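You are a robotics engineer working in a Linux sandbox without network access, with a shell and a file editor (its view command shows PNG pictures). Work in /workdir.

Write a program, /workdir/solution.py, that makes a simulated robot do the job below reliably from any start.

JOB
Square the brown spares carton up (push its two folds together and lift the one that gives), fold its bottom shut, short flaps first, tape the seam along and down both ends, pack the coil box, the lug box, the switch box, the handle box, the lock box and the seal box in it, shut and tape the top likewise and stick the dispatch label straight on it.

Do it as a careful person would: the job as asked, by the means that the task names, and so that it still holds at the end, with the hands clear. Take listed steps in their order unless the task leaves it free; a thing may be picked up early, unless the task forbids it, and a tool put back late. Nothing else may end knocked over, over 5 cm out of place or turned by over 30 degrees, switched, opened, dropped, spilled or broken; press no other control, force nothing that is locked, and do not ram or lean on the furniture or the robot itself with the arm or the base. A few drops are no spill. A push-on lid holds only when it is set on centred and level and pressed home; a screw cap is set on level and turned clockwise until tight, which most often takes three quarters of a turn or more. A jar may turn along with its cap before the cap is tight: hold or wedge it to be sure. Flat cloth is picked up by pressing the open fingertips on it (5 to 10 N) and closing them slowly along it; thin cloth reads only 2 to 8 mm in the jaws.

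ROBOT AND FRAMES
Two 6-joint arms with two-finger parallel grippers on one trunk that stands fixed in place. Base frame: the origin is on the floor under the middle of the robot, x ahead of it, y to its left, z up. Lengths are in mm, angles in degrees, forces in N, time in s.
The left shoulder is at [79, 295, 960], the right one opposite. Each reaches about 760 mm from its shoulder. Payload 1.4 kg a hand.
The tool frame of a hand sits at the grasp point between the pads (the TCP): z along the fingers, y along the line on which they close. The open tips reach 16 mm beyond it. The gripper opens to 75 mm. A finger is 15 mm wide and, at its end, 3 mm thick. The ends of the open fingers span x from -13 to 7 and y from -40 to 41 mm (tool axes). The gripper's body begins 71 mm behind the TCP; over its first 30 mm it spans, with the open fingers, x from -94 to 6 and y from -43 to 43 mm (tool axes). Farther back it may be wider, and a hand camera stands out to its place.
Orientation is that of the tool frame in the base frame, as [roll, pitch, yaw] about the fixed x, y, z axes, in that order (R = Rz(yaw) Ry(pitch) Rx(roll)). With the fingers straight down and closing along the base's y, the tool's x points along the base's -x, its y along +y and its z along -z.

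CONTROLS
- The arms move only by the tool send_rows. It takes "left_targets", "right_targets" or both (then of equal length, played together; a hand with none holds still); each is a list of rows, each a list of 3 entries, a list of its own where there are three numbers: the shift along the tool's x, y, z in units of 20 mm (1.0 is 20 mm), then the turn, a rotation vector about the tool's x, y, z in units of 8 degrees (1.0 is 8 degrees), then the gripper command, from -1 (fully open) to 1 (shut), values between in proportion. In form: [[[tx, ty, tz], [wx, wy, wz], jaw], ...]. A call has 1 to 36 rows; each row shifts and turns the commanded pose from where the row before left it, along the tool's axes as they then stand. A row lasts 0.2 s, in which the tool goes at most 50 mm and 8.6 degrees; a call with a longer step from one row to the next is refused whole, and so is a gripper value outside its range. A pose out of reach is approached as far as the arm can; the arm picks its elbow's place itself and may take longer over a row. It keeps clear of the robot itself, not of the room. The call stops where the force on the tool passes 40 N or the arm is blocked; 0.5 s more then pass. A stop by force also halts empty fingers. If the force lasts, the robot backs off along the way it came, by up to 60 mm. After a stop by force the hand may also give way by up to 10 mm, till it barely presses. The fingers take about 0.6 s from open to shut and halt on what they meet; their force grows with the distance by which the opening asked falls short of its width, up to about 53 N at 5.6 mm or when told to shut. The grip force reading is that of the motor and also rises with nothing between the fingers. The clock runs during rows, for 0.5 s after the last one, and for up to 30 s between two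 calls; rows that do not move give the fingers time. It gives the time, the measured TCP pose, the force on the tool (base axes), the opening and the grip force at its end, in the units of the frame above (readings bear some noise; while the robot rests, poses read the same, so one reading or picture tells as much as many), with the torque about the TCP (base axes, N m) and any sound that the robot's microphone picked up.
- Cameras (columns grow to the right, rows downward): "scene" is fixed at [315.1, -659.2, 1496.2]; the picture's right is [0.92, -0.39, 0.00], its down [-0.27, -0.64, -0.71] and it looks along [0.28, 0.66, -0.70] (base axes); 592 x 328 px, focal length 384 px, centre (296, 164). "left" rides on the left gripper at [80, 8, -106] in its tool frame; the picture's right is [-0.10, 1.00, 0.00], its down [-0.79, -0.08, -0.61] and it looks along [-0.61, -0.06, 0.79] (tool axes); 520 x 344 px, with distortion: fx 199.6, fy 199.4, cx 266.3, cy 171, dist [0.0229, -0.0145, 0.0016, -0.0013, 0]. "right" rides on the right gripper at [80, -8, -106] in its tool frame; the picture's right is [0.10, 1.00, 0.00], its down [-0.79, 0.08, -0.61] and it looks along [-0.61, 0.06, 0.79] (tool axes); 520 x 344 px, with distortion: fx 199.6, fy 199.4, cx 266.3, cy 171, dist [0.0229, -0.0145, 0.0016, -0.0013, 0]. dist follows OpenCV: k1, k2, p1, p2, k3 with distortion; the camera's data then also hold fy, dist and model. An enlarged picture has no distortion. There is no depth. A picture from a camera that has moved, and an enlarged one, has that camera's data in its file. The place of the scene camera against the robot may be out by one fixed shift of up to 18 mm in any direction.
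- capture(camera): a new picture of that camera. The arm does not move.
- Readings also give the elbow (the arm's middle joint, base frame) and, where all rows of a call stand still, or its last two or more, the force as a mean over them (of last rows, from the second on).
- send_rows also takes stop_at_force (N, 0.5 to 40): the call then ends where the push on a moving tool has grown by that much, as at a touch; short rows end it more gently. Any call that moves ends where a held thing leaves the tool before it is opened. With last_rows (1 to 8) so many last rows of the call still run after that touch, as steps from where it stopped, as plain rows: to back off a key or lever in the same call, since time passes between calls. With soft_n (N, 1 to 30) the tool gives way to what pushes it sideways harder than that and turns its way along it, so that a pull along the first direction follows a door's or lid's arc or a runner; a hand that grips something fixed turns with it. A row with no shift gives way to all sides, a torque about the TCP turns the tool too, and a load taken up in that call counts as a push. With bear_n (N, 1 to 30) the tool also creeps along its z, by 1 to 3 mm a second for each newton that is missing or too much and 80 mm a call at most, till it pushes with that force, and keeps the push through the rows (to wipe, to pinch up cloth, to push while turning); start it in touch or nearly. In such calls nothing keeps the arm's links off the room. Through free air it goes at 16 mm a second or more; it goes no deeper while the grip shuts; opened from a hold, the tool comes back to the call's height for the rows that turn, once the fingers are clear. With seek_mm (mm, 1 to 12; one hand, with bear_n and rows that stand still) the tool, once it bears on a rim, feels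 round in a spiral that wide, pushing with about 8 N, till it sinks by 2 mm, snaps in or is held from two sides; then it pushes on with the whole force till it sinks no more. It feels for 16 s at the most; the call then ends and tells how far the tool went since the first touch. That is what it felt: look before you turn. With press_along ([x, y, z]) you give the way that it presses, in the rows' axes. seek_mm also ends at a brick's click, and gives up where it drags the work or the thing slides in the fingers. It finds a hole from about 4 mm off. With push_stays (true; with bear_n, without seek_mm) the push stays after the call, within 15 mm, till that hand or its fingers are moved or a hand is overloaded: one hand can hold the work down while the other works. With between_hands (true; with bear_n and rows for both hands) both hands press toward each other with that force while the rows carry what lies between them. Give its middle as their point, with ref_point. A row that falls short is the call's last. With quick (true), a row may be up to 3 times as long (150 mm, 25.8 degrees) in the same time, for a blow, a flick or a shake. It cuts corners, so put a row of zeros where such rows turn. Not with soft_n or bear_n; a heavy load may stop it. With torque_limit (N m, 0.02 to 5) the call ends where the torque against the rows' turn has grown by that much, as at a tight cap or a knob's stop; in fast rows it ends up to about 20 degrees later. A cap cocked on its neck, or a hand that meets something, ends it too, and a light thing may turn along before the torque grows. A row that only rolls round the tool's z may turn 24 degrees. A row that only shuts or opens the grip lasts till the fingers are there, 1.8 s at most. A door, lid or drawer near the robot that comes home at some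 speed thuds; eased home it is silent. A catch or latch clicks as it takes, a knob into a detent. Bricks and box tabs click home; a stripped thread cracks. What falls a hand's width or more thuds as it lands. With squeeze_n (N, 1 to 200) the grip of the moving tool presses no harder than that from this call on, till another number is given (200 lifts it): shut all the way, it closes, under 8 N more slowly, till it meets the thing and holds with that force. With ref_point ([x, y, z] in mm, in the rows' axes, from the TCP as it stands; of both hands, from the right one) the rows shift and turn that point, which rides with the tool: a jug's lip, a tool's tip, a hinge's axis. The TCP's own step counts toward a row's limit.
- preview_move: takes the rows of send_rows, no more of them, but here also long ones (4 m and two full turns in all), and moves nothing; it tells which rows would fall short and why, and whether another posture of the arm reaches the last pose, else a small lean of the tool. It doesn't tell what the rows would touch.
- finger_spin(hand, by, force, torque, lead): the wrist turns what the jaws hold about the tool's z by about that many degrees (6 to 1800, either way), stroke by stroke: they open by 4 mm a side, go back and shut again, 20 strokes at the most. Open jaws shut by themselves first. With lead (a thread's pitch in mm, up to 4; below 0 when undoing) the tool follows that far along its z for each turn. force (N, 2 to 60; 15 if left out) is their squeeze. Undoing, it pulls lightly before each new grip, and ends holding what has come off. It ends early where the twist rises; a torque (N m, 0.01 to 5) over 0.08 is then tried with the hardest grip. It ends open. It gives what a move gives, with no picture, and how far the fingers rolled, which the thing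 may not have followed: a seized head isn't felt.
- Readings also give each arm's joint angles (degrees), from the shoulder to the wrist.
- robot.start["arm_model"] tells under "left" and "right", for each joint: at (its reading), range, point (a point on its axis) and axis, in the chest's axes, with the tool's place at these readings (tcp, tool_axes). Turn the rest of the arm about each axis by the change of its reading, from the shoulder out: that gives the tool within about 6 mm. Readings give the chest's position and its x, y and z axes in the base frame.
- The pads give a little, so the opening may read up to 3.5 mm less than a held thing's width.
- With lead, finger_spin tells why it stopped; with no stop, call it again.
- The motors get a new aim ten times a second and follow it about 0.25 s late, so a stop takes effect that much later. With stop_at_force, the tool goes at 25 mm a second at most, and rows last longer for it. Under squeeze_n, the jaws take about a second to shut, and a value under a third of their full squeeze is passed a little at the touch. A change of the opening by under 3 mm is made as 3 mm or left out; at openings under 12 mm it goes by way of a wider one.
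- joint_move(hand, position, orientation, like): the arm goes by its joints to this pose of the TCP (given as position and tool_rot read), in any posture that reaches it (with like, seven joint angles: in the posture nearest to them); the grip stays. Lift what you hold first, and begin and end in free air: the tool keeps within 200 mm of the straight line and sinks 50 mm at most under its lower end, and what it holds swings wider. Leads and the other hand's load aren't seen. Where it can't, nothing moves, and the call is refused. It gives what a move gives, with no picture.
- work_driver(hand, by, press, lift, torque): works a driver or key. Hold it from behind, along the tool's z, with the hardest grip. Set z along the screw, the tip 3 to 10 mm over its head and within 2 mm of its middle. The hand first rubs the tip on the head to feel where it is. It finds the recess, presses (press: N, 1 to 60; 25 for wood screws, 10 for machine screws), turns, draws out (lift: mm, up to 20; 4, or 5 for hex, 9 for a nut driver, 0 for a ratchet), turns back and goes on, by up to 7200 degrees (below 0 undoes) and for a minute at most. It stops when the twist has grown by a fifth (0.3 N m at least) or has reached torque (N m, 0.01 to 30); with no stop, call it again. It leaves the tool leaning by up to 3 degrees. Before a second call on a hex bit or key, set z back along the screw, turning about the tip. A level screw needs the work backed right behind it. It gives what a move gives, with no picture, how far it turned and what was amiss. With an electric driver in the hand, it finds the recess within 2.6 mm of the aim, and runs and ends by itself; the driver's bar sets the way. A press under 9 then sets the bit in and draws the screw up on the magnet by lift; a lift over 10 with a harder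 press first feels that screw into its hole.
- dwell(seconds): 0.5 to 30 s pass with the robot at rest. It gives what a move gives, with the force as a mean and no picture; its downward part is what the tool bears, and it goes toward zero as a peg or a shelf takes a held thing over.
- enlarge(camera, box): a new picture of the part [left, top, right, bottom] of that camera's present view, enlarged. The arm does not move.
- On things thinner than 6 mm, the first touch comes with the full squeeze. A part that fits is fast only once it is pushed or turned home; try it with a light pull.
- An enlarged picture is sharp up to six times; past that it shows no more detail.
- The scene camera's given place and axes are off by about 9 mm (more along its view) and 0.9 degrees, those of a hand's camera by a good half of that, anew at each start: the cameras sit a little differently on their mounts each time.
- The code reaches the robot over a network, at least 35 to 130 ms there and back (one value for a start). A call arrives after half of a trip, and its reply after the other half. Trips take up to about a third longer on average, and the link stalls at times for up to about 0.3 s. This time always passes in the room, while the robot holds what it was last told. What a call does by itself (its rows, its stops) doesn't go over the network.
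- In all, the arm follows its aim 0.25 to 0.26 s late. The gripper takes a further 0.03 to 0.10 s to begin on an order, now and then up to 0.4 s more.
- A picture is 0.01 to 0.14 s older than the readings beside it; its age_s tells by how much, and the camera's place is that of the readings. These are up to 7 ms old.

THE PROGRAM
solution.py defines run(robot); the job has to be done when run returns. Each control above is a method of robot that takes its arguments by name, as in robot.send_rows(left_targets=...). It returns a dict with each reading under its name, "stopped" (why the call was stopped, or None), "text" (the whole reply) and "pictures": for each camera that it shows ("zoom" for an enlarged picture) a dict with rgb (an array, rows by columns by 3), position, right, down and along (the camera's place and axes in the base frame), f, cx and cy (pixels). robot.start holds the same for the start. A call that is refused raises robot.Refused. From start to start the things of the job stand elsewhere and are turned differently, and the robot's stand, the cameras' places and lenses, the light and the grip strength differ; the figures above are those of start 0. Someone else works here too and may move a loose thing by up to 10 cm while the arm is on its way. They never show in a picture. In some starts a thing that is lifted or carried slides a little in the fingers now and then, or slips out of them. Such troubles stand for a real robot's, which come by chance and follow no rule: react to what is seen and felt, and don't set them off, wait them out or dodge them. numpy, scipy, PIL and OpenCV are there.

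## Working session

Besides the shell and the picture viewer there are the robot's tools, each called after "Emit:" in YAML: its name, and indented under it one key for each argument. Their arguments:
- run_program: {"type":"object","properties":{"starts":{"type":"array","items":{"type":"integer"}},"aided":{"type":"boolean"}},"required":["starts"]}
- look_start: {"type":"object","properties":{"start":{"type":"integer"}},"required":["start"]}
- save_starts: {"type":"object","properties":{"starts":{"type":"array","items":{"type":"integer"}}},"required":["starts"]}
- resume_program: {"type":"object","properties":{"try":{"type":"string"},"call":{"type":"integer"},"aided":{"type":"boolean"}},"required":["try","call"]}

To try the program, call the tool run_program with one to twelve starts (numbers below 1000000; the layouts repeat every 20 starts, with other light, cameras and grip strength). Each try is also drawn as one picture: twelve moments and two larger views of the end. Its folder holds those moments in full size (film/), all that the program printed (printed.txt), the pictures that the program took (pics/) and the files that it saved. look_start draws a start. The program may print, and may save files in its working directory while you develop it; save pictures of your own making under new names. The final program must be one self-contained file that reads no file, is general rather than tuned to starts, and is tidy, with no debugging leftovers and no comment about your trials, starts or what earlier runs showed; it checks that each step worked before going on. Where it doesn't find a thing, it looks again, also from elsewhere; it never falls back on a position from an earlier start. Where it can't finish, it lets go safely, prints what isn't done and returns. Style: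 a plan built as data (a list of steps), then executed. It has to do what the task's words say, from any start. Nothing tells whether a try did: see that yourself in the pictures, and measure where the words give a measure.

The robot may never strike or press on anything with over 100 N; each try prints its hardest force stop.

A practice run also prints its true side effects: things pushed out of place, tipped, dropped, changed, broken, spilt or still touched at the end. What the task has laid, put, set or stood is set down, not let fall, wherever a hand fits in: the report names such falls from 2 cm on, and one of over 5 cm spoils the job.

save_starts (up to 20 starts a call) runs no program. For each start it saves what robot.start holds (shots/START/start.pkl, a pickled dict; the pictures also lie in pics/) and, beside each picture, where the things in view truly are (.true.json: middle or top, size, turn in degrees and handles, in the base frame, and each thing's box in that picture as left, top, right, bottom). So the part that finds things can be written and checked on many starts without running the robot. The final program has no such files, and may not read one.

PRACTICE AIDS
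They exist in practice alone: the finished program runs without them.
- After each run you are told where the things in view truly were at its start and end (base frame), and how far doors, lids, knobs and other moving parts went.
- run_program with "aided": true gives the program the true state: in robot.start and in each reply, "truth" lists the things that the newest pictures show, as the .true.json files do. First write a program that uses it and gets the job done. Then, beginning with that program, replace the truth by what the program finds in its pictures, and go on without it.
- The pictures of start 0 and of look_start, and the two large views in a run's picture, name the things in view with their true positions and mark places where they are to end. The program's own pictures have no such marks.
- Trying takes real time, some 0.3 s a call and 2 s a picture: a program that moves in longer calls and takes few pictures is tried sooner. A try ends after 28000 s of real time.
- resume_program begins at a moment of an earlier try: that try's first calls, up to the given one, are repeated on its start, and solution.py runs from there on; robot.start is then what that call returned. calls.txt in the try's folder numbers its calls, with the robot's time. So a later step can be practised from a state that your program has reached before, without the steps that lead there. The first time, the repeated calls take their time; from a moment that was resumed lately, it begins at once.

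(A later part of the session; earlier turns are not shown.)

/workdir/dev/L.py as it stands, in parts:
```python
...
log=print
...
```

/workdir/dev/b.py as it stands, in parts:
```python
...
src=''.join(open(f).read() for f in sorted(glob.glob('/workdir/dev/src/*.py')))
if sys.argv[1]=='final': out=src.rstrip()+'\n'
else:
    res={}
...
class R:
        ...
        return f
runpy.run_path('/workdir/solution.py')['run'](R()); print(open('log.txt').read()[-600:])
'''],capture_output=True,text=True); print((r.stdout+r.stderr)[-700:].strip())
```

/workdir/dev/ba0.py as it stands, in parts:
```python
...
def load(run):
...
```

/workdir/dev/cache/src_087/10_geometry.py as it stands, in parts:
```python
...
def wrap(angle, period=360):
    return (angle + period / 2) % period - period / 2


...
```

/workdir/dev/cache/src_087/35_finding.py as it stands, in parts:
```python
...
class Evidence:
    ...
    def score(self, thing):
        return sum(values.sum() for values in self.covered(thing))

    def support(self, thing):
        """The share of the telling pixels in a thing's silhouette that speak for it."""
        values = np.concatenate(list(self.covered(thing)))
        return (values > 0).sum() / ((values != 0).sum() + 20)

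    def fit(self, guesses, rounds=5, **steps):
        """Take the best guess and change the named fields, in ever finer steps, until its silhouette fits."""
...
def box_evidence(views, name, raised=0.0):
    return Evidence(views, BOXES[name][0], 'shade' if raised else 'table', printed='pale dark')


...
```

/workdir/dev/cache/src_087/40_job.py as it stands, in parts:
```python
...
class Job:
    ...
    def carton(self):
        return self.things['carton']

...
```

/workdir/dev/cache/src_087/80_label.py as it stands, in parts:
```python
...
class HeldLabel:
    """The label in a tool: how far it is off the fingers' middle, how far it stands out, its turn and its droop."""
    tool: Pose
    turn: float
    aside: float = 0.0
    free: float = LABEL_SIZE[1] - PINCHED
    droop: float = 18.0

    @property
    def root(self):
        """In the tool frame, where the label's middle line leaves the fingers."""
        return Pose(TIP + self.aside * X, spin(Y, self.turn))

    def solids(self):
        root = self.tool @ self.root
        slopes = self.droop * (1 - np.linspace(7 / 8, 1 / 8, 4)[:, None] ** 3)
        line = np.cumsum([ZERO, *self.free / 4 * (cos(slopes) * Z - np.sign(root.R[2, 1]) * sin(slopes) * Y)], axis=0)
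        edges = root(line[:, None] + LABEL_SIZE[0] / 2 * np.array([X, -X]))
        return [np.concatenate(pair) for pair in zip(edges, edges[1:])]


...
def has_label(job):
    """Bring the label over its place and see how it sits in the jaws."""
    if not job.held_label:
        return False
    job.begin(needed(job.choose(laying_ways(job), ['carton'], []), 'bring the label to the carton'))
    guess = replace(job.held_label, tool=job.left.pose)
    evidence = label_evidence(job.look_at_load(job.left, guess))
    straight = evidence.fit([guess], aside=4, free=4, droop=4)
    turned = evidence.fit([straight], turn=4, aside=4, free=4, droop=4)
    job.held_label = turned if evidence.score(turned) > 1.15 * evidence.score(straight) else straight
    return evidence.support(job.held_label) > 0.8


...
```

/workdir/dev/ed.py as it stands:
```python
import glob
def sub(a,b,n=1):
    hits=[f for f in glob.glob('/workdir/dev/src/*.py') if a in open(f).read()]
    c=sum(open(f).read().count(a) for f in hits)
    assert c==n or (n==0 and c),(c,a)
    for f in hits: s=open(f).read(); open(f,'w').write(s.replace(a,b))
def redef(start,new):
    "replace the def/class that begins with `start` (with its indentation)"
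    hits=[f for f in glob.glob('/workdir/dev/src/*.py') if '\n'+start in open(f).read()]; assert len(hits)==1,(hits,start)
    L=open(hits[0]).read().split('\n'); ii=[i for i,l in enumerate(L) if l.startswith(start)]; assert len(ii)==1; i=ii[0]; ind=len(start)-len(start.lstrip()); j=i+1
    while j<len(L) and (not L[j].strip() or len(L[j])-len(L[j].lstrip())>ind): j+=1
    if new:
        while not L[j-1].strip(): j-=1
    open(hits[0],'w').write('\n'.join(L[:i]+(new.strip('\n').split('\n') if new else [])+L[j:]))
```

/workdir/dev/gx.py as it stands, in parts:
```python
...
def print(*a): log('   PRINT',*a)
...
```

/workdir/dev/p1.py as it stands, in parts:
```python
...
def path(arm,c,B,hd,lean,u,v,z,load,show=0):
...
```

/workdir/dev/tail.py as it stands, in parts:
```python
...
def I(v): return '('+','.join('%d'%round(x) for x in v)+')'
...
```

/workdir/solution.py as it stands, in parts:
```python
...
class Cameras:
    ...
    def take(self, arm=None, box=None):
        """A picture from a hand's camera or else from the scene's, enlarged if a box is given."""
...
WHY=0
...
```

```bash
cd /workdir/dev; cat L.py; cat feas.py; ls ../runs | tail -30
```

```text
import glob,pickle,json,sys,os,time
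exec(compile(''.join(open(f).read() for f in sorted(glob.glob('/workdir/dev/src/*.py'))),'src','exec'))
np.set_printoptions(precision=1,suppress=True,linewidth=170)
def I(v): return '('+','.join('%d'%round(x) for x in v)+')'
def loadviews(run): return pickle.load(open(glob.glob(f'/workdir/runs/{run}'+('' if '_' in run else '_*'))[0]+'/views.pkl','rb'))
def mont(ims,cols,sc=1,out='/workdir/pics/m.png'):
    ims=[cv2.resize(i,None,fx=sc,fy=sc,interpolation=cv2.INTER_AREA if sc<1 else cv2.INTER_CUBIC) for i in ims]; ims=[i if i.ndim==3 else np.dstack([i]*3) for i in ims]
    H=max(i.shape[0] for i in ims);W=max(i.shape[1] for i in ims); M=np.zeros(((len(ims)+cols-1)//cols*H,cols*W,3),np.uint8)
    for k,i in enumerate(ims): M[k//cols*H:k//cols*H+i.shape[0],k%cols*W:k%cols*W+i.shape[1]]=i
    cv2.imwrite(out,M[:,:,::-1])
EDG=[(a,b) for a in range(8) for b in range(a) if bin(a^b).count('1')==1]
def draw(v,blocks,k=1,col=(255,0,0),im=None):
    im=cv2.resize(v.rgb,None,fx=k,fy=k,interpolation=cv2.INTER_CUBIC) if im is None else im
    for b in blocks:
        if (v.pose.local(b.corners())[:,2]<10).any(): continue
        P=(((v.project(b.corners())+.5)*k-.5)*16).round().astype(int)
        for i,j in EDG: cv2.line(im,tuple(map(int,P[i])),tuple(map(int,P[j])),col,1,cv2.LINE_AA,4)
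    return im
def tblock(t): return Block(Pose(vec(*t['centre']),spin(Z,t['yaw'])),vec(*t['size'])/2)
log=print
exec(open('/workdir/dev/why.py').read()); WHY=1
def state(run,n):
    "a job from a checkpoint whose arms go where they are told"
    j,T=pickle.load(open(glob.glob(f'/workdir/runs/{run}'+('' if '_' in run else '_*'))[0]+f'/state{n}.pkl','rb')); j.T=T; ideal(j); return j
def ideal(j):
    def send(commands,**k):
        for a,p in commands.items(): a.command=a.reading=p[-1]
    j.rig.send=send; j.rig.wait=lambda s:0
    globals().update(see_carton=lambda job,*a,**k:(job.rest(),job.carton)[1], locate_box=lambda job,n:job.things[n])
def calls(run,a,b):
    for n,k,r,T in pickle.load(open(glob.glob(f'/workdir/runs/{run}'+('' if '_' in run else '_*'))[0]+'/log.pkl','rb')):
        if a<=n<=b and k in('send_rows','dwell'): print(n,r['t'],*[h[0]+I(r[h+'_position'])+I(r[h+'_ft_force']) for h in('left','right')],T.get('carton',{}).get('centre'),r.get('heard',''))
def ideal_gun(j):
    def grasp(job,way): job.begin(way); job.rig.move({job.right:way.aims[1:2]}); job.rig.grip(job.right,0); del job.things['gun']; job.right.load=gun_load(way.note[0].inverse()); job.rig.move({job.right:way.aims[:1]})
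    globals().update(locate_gun=lambda job:job.things['gun'],pick_gun=grasp); j.rig.opening=lambda a:25
def dry(j,a,b=None):
    ideal_gun(j); globals().update(see_held_gun=lambda job:0)
    for k,s in list(enumerate(PLAN))[a:b]:
        if WHY: print(k,s.name)
        j.rest(); carry_out(j,s)
def ideal_boxes(j):
    op={}
    def grip(a,gap,squeeze=200):
        a.gap=gap; w=gap
        if squeeze==BOX_SQUEEZE:
            b=min((j.things[n] for n in BOXES if n in j.things),key=lambda b:norm(b.middle.p-a.aim.pose.p)); w=b.size[int(abs(a.aim.pose.R[:,1]@b.foot.R[:,1])>.7)]
        elif gap==0: w=25
        op[a]=w; return w
    j.rig.grip=grip; j.rig.opening=lambda a:op.get(a,25)
def dry(j,a,b=None):
    ideal_gun(j); ideal_boxes(j); globals().update(see_held_gun=lambda job:0)
    for k,s in list(enumerate(PLAN))[a:b]:
        j.k=k
        if WHY: print(k,s.name)
        j.rest(); carry_out(j,s)
def perfect():
    Rig.track=lambda s,paths,speed,*a,**k:(s.move(paths,speed),np.zeros((len(paths),3)))[1]; Rig.settle=lambda s,*a:0
    Arm.q=property(lambda a:a.solve(a.aim.pose))
import __main__ as _L; sys.modules['L']=_L
def flaps(run,a,b):
    for n,k,r,T in alllog(run):
        if a<=n<=b and k in('send_rows','dwell'):
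            s=' '.join('%s=%.1f'%(''.join(w[0] for w in k.split()[:2]),t['now']) for k,t in sorted(T.items()) if 'now' in t and abs(t['now'])>=1 and k not in('back wall','right wall'))
            c=T.get('carton'); print(n,*[h[0]+I(r[h+'_position'])+I(r[h+'_ft_force']) for h in('left','right')],s,(I(c['centre']),round(c['yaw']),round(c['tilt'])) if c else '')
def replies(run): return {n:(r,T) for n,k,r,T in alllog(run)}
def plan_view(j,extra=(),pts=(),k=.8):
    im=np.full((int(650*k),int(1100*k),3),255,np.uint8); P=lambda p:np.int32(np.stack([(400-p[...,1])*k,(850-p[...,0])*k],-1))
    cv2.line(im,tuple(map(int,P(vec(j.edge,400)))),tuple(map(int,P(vec(j.edge,-700)))),(0,0,0))
    for t,c in [(t,(0,0,0)) for t in j.things.values()]+list(extra):
        for b in t.blocks(): cv2.polylines(im,[cv2.convexHull(P(b.corners()))],True,c,1)
    for p in pts: cv2.circle(im,tuple(map(int,P(p))),3,(255,0,255),-1)
    return im

def loadviews(run,a=0,b=9999):
    V=[]
    for f in sorted(glob.glob(f'/workdir/runs/{run}/v*.pkl')):
        if f[-8:-4].isdigit() and (int(f[-8:-4])<a or V and V[-1].n>=b): continue
        W,T,j=pickle.load(open(f,'rb')); V+=[v for v in W if a<=v.n<=b]
    for v in V: v.rgb=cv2.imdecode(v.rgb,1); v.free=cv2.imdecode(v.free,0)>0; v.balance({getattr(k,'name',0):g for k,g in j.cameras.gains.items()}.get(getattr(v.arm,'name',0),1))
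    return V,T,j
def roller(run):
    "true roller axis in the true carton's frame, by call"
    C=None; out={}
    for n,k,r,T in alllog(run):
        if 'carton' in T: C=T['carton']
        if k=='send_rows' and 'blue tape gun' in T and C and T['blue tape gun'].get('handles'):
            g=T['blue tape gun']; yaw=-35+wrap(C['yaw']+35,180); R=spin(Z,yaw); c=vec(*C['centre']); c=c+76.75*R[:,1]*(1 if c[2]>830 else -1)
            F=Pose(c,R); m=F.local(vec(*g['centre'])); d=unit(F.local(vec(*g['handles'][0]))-m); a=atan(-17.5,-93.4)-atan(-50.5,141.5); u=unit(np.cross(Y,d))
            out[n]=(m+150.2*(cos(a)*d+sin(a)*u),r['right_ft_force'])
    return out
def steps(run):
    import re
    return [(int(a),b,int(c)) for a,b,c in re.findall(r'== (\d+) (.*) #(\d+)',open(f'/workdir/runs/{run}/log.txt').read())]
def alllog(run): return [e for f in sorted(glob.glob(f'/workdir/runs/{run}/l*.pkl')) for e in pickle.load(open(f,'rb'))]
def gunlog(run,a,b):
    for n,k,r,T in alllog(run):
        if a<=n<=b and k=='send_rows':
            g=T.get('blue tape gun'); P=Pose(vec(*r['right_position']),Rotation.from_euler('xyz',r['right_tool_rot'],degrees=True).as_matrix())
            print(n,r['t'],I(r['right_position']),I(r['right_ft_force']),r['right_finger_gap'],r['right_finger_force'],(I(g['centre']),I(P.local(vec(*g['centre']))),g['yaw'],g['tilt']) if g else '',r.get('heard') or '')
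def boxlog(run,name,a,b,h='left'):
    for n,k,r,T in alllog(run):
        if a<=n<=b and k=='send_rows':
            g=T.get(name+' box'); P=Pose(vec(*r[h+'_position']),Rotation.from_euler('xyz',r[h+'_tool_rot'],degrees=True).as_matrix())
            print(n,r['t'],I(r[h+'_position']),I(r[h+'_ft_force']),r[h+'_finger_gap'],r[h+'_finger_force'],(I(g['centre']),I(P.local(vec(*g['centre']))),g['yaw'],g['tilt']) if g else '',r.get('heard') or '')
exec(open('/workdir/dev/lay.py').read())
import traceback
L.WHY=0; E={}; perfect()
def rec(f):
    def g(j,ways,touching=(),scenes=None):
        r=f(j,ways,touching,scenes)
        if r is not None:
            ws=[r] if isinstance(r,Way) else r; e=min(j.rate(w,touching,scenes) for w in ws)
            if len(ws)==2: e=min(e,apart(*[w.arm.balls(w.joints(),w.gap) for w in ws]))
            E[j.k]=min(E.get(j.k,1),e)
        return r
    return g
Job.choose=rec(Job.choose); Job.choose_pair=rec(Job.choose_pair)
MOVES=[]
_mb=L.move_box
def mb(j,n): MOVES.append(n[:2]); _mb(j,n)
L.move_box=mb
def whole(j,a=1,b=len(PLAN),skip=()):
    E.clear(); MOVES.clear(); t=time.time(); L.find_feeder=lambda *a:(j.things['feeder'],j.things['label']); j.look=lambda *a,**k:[]; msg=''
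    try:
        for k in range(a,b):
            if k in skip: continue
            if PLAN[k].act is lay_label:
                j.k=k; j.begin(needed(j.choose(laying_ways(j), ['carton'], []), 'bring label')); lay_label(j)
            else: dry(j,k,k+1)
            if k==2: dry(j,2,3)
            if k==1 and boxes_in_the_way(j): dry(j,1,2); msg+='again '+str(boxes_in_the_way(j))
    except Trouble as e: msg+='FAIL %d %s %s'%(j.k,e,[f.name for f in traceback.extract_tb(e.__traceback__)][2:])
    return ' '.join('%d:%.2f'%(k,e) for k,e in E.items() if e<.3)+' '+','.join(MOVES)+' '+msg+' %ds'%(time.time()-t)
if __name__=='__main__':
    for s in (map(int,sys.argv[1:]) if sys.argv[1:] else range(20)):
        j=mkjob(s); print(s,*[n[:2]+I((c.x,c.y)) for n,c in j.stations.items() if c!=STATIONS[n][0]],whole(j),flush=True)
076_start39
077_start47
078_start34
079_start32
079_start34
079_start40
079_start47
079_start49
079_start50
079_start51
079_start53
079_start56
079_start57
080_start51
081_start32
081_start34
081_start47
081_start49
081_start50
081_start53
081_start56
081_start57
081_start58
081_start62
082_start50
083_start56
084_start49
085_start50
086_start56
087_start56
```

```bash
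cd /workdir/dev; cat > x_.py <<'E'
exec(open('L.py').read())
import re
for d in sorted(glob.glob('/workdir/runs/0[678]*')):
    run=os.path.basename(d)
    try: txt=open(d+'/log.txt').read()
    except: continue
    if '== 38' not in txt or '== 36' not in txt: continue
    cps=re.findall(r'CHECKPOINT (\d+)',txt[txt.index('== 36'):])
    try:
        j,T=pickle.load(open(f'{d}/state{cps[0]}.pkl','rb')); h=j.held_label
        j2,T2=pickle.load(open(f'{d}/state{cps[-1]}.pkl','rb'))
    except Exception as e: print(run,'x',repr(e)[:60]); continue
    lab=re.findall(r'   label (.*)',txt)
    ks=[k for k in T2 if 'label' in k]
    print(run,'turn %.1f aside %.1f free %.1f droop %.1f'%(h.turn,h.aside,h.free,h.droop),[l.rsplit(' ',1)[0] for l in lab][-1:], [(k,round(wrap(T2[k]['yaw']-T2['carton']['yaw'],90),1)) for k in ks if 'yaw' in T2[k]][:1], 'cyaw err %.1f'%wrap(j2.carton.yaw-T2['carton']['yaw'],90))
E
python3 x_.py
```

```text
071_start2 turn -1.0 aside 4.0 free 102.5 droop 17.0 ['(-1,30,0) 0.0'] [('dispatch label', 0.0)] cyaw err 0.0
075_start38 turn 14.5 aside -2.5 free 101.5 droop 18.5 ['(-2,39,0) 1.25'] [('dispatch label', 0.0)] cyaw err -1.0
075_start45 turn 62.5 aside 4.5 free 102.5 droop 17.0 ['(-1,34,0) -0.75'] [('dispatch label', -1.0)] cyaw err -0.5
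079_start40 turn -2.2 aside 0.0 free 107.0 droop 17.8 ['(-5,37,0) 1.25'] [('dispatch label', 1.0)] cyaw err -0.2
079_start51 turn 0.0 aside 0.0 free 100.0 droop 18.0 ['(-4,36,0) 1.5'] [('dispatch label', 0.0)] cyaw err -0.8
081_start32 turn 15.5 aside 0.0 free 99.5 droop 16.5 ['(0,37,0) 0.5'] [('dispatch label', 0.0)] cyaw err -0.8
081_start34 turn 13.0 aside 4.0 free 97.5 droop 14.0 ['(2,34,0) 3.25'] [('dispatch label', 3.0)] cyaw err 0.5
081_start47 turn 0.0 aside 1.5 free 103.8 droop 17.5 ['(-3,32,0) -0.75'] [('dispatch label', -1.0)] cyaw err 0.0
081_start53 turn -1.0 aside 2.5 free 104.0 droop 17.0 ['(-2,35,0) 1.5'] [('dispatch label', 1.0)] cyaw err -0.8
081_start57 turn -8.0 aside 3.0 free 101.0 droop 18.0 ['(2,32,0) 6.0'] [('dispatch label', 6.0)] cyaw err -0.5
081_start58 turn -4.5 aside 5.5 free 98.2 droop 18.5 ['(0,34,0) 3.75'] [('dispatch label', 4.0)] cyaw err -0.5
081_start62 turn -1.0 aside 4.0 free 102.5 droop 18.0 ['(-4,32,0) 0.5'] [('dispatch label', 0.0)] cyaw err -0.5
087_start56 turn 0.0 aside -1.2 free 91.0 droop 14.0 ['(11,40,0) 1.0'] [('dispatch label', 1.0)] cyaw err -0.8
```

```bash
cd /workdir/dev; cat > y_.py <<'E'
from ed import *
sub("""    straight = evidence.fit([guess], aside=4, free=4, droop=4)
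    turned = evidence.fit([straight], turn=4, aside=4, free=4, droop=4)
    job.held_label = turned if evidence.score(turned) > 1.15 * evidence.score(straight) else straight
""","""    as_taken = evidence.fit([guess], droop=4)
    shifted = evidence.fit([as_taken], aside=4, free=4, droop=4)
    turned = evidence.fit([shifted], turn=4, aside=4, free=4, droop=4)
    _, job.held_label = max(zip((1.3, 1.15, 1), (as_taken, shifted, turned)), key=lambda fit: fit[0] * evidence.score(fit[1]))
    log('   held',[(I((h.turn,h.aside,h.free,h.droop)),'%.3f %.2f'%(evidence.score(h)/evidence.score(as_taken),evidence.support(h))) for h in (as_taken,shifted,turned)])
""")
sub("    return evidence.support(job.held_label) > 0.8\n","    return evidence.support(turned) > 0.8\n")
sub("    aside: float = 0.0\n    free","    aside: float = 3.0\n    free")
E
python3 y_.py; grep -n "LABEL_SIZE =" src/*; sed -n 1,75p src/35_finding.py; sed -n 55,100p src/50_boxes.py
```

```text
src/25_things.py:8:LABEL_SIZE = vec(76, 114, 1)
# ----------------------------------------------------------------------------------------------- finding things

CELL = 4.0
MAP_X, MAP_Y = np.meshgrid(np.arange(150, 1000, CELL), np.arange(-1100, 750, CELL), indexing='ij')


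def colour_map(views, colours, height=0.0, screen=None):
    """For each cell of a level map, the share of the views that see it, past any screen, in one of the named colours."""
    points = np.stack([MAP_X, MAP_Y, np.full_like(MAP_X, TABLE + height)], axis=-1)
    coloured, seen = 0, 0.5
    for view in views:
        clear = ~screen.hides(points, view.pose.p) if screen else 1
        coloured = coloured + clear * view.sample(view.mask(colours), points)
        seen = seen + clear * view.sample(view.free, points)
    return coloured / seen


def smoothed(chart, size):
    return cv2.GaussianBlur(np.float32(chart), (0, 0), size / CELL)


def peak(chart):
    """The place and the value of a map's highest cell."""
    cell = chart.argmax()
    return MAP_X.flat[cell], MAP_Y.flat[cell], chart.flat[cell]


def remoteness(thing):
    """How far each cell of the map is from a thing."""
    return np.hypot(MAP_X - thing.x, MAP_Y - thing.y)


def silhouette(view, solids, screens=()):
    """Convex solids drawn in a view, behind any screens: the mask, and the part of the picture that it covers."""
    outlines = [view.project(solid) for solid in solids if (view.pose.local(solid)[:, 2] > 5).all()]
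    every = np.concatenate(outlines or [np.zeros((1, 2))])
    low = np.clip(every.min(axis=0).astype(int), 0, np.array(view.shape[::-1]) - 1)
    high = np.clip(every.max(axis=0).astype(int) + 2, low + 1, view.shape[::-1])
    mask = np.zeros((high - low)[::-1], np.uint8)
    for value, shapes in ((1, outlines), (0, map(view.project, screens))):
        for shape in shapes:
            cv2.fillConvexPoly(mask, cv2.convexHull(np.int32((shape - low) * 16)), value, cv2.LINE_8, 4)
    return mask, (slice(low[1], high[1]), slice(low[0], high[0]))


def hulls(mask):
    """A mask with each of its patches made convex."""
    patches = cv2.morphologyEx(cv2.medianBlur(np.uint8(mask), 3), cv2.MORPH_CLOSE, np.ones((7, 7)))
    for contour in cv2.findContours(patches, cv2.RETR_EXTERNAL, cv2.CHAIN_APPROX_SIMPLE)[0]:
        cv2.fillConvexPoly(patches, cv2.convexHull(contour), 1)
    return patches


class Evidence:
    """Pictures in which each pixel speaks for a thing (its own colours and any print within them) or against it."""

    def __init__(self, views, own, against, printed=None, parts=slice(None)):
        self.images = []
        self.add(views, own, against, printed, parts)

    def add(self, views, own, against, printed=None, parts=slice(None)):
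        """Take in pictures whose colours go for some of the thing's solids."""
        for view in views:
            mask = view.mask(own)
            if printed:
                mask = np.maximum(mask, hulls(mask) * view.mask(printed))
            self.images.append((view, mask - view.mask(against) * (1 - mask), parts))

    def covered(self, thing):
        solids = thing.solids()
        for view, image, parts in self.images:
            mask, window = silhouette(view, solids[parts], thing.screens(view.pose.p) if isinstance(thing, Gun) else ())
            yield image[window][mask > 0]

    def score(self, thing):
            note_boxes(job, views, [name])
    if name not in job.things:
        raise Trouble(f'the {name} box is not in view')
    return job.things[name]


def pick_box(job, name, ways_to):
    """Take a box up in the best of the ways that `ways_to` gives; gives the arm that holds it."""
    for _ in range(4):
        planned = job.things[name]
        way = needed(job.choose(ways_to(planned), [name]), f'take the {name} box')
        job.begin(way)
        box = locate_box(job, name)
        box = replace(box, yaw=planned.yaw + wrap(box.yaw - planned.yaw, 180))
        if box.size == planned.size and box.is_near(planned, 12, 10) and way.arm.is_at(way.aims[0]):
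            break
    else:
        raise Trouble(f'the {name} box does not stay in place')
    arm, (above, grasp) = way.arm, (Aim(box.foot @ planned.foot.inverse() @ aim.pose) for aim in way.aims)
    job.rig.move({arm: [above, above.towards(grasp, 0.6)]})
    job.rig.settle(arm)
    job.rig.move({arm: [grasp]}, 12)
    log('   between',box_evidence([job.cameras.take(arm)], name).support(box))
    if box_evidence([job.cameras.take(arm)], name).support(box) < 0.6 - 0.1 * job.attempt:
        job.rig.move({arm: [above]}, 20)
        raise Trouble(f'the {name} box is not between the jaws')
    if not -5 < job.rig.grip(arm, 0, BOX_SQUEEZE) - way.note < 9:
        job.rig.grip(arm, way.gap)
        raise Trouble(f'the jaws missed the {name} box')
    tool = arm.pose
    level = Pose(grasp.pose.p, tool.R @ spin(X, atan(tool.R[2, 1], -tool.R[2, 2])))
    held = level.inverse() @ box.foot
    corners = held(np.stack(grid((-0.27, 0.27), (-0.3, 0.3), [0.5]), axis=-1) * box.size)
    arm.load = Load(tuple((*corner, box.size[2] / 2 + 2) for corner in corners), box=HeldBox(name, way, box, held))
    del job.things[name]
    job.rig.move({arm: [above]}, 20)
    return arm


def put_box(job, way, tolerance=np.inf):
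    """Set the held box down at the last aim of a way, let go and draw back along it."""
    arm, down = way.arm, way.aims[-1]
    job.begin(way)
    try:
        for aims in filter(None, (way.aims[1:-1], [down.shifted(12 * Z)])):
            job.rig.move({arm: aims}, 18)
```

```bash
cd /workdir/dev; python3 - <<'E'
s=open('b.py').read()
s=s.replace("if sys.argv[1]=='final': out=src.rstrip()+'\\n'","if sys.argv[1]=='final': out=''.join(l for l in src.splitlines(True) if not l.lstrip().startswith('log(')).rstrip()+'\\n'")
s=s.replace("runpy.run_path('/workdir/solution.py')['run'](R()); print(open('log.txt').read()[-600:])","runpy.run_path('/workdir/solution.py')['run'](R()); print(open('log.txt').read()[-600:])")
open('b.py','w').write(s)
s=open('L.py').read()
s=s.replace("    j.rig.grip=grip; j.rig.opening=lambda a:op.get(a,25)\n","    j.rig.grip=grip; j.rig.opening=lambda a:op.get(a,25)\n    j.cameras.take=lambda *a,**k:None; globals().update(box_evidence=lambda *a:type('E',(),{'support':lambda s,b:1})(),log=lambda *a:print(*a) if WHY else 0)\n")
open('L.py','w').write(s)
E
cat > y_.py <<'E'
from ed import *
sub("""    log('   between',box_evidence([job.cameras.take(arm)], name).support(box))
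    if box_evidence([job.cameras.take(arm)], name).support(box) < 0.6 - 0.1 * job.attempt:
""","""    support = box_evidence([job.cameras.take(arm)], name).support(box)
    log('   between',support) if support<.85 else 0
    if support < 0.6 - 0.1 * job.attempt:
""")
E
python3 y_.py; export OMP_NUM_THREADS=1; (python3 feas.py 3 9 > o1 2>&1 & python3 feas.py 6 12 > o2 2>&1; wait); cat o1 o2 | tail -20; python3 b.py go
```

```text
3 8:0.25 12:0.28 20:0.16 31:0.28 co,lu,sw,ha  55s
9 op(360,-230) tu(347,-155) ta(428,-160) 12:0.28 31:0.06 se,lo,sw,co,lu,sw,ha  68s
6 op(419,-230) tu(439,-145) pa(429,-65) ta(429,-140) 12:0.28 31:0.28 se,co,lo,sw,lu,lu,co,lu,ha  75s
12 op(431,-230) tu(451,-145) pa(441,-65) ta(441,-140) 8:0.25 12:0.28 31:0.28 co,lu,sw,ha,se  59s
smoke ok send_rows
```

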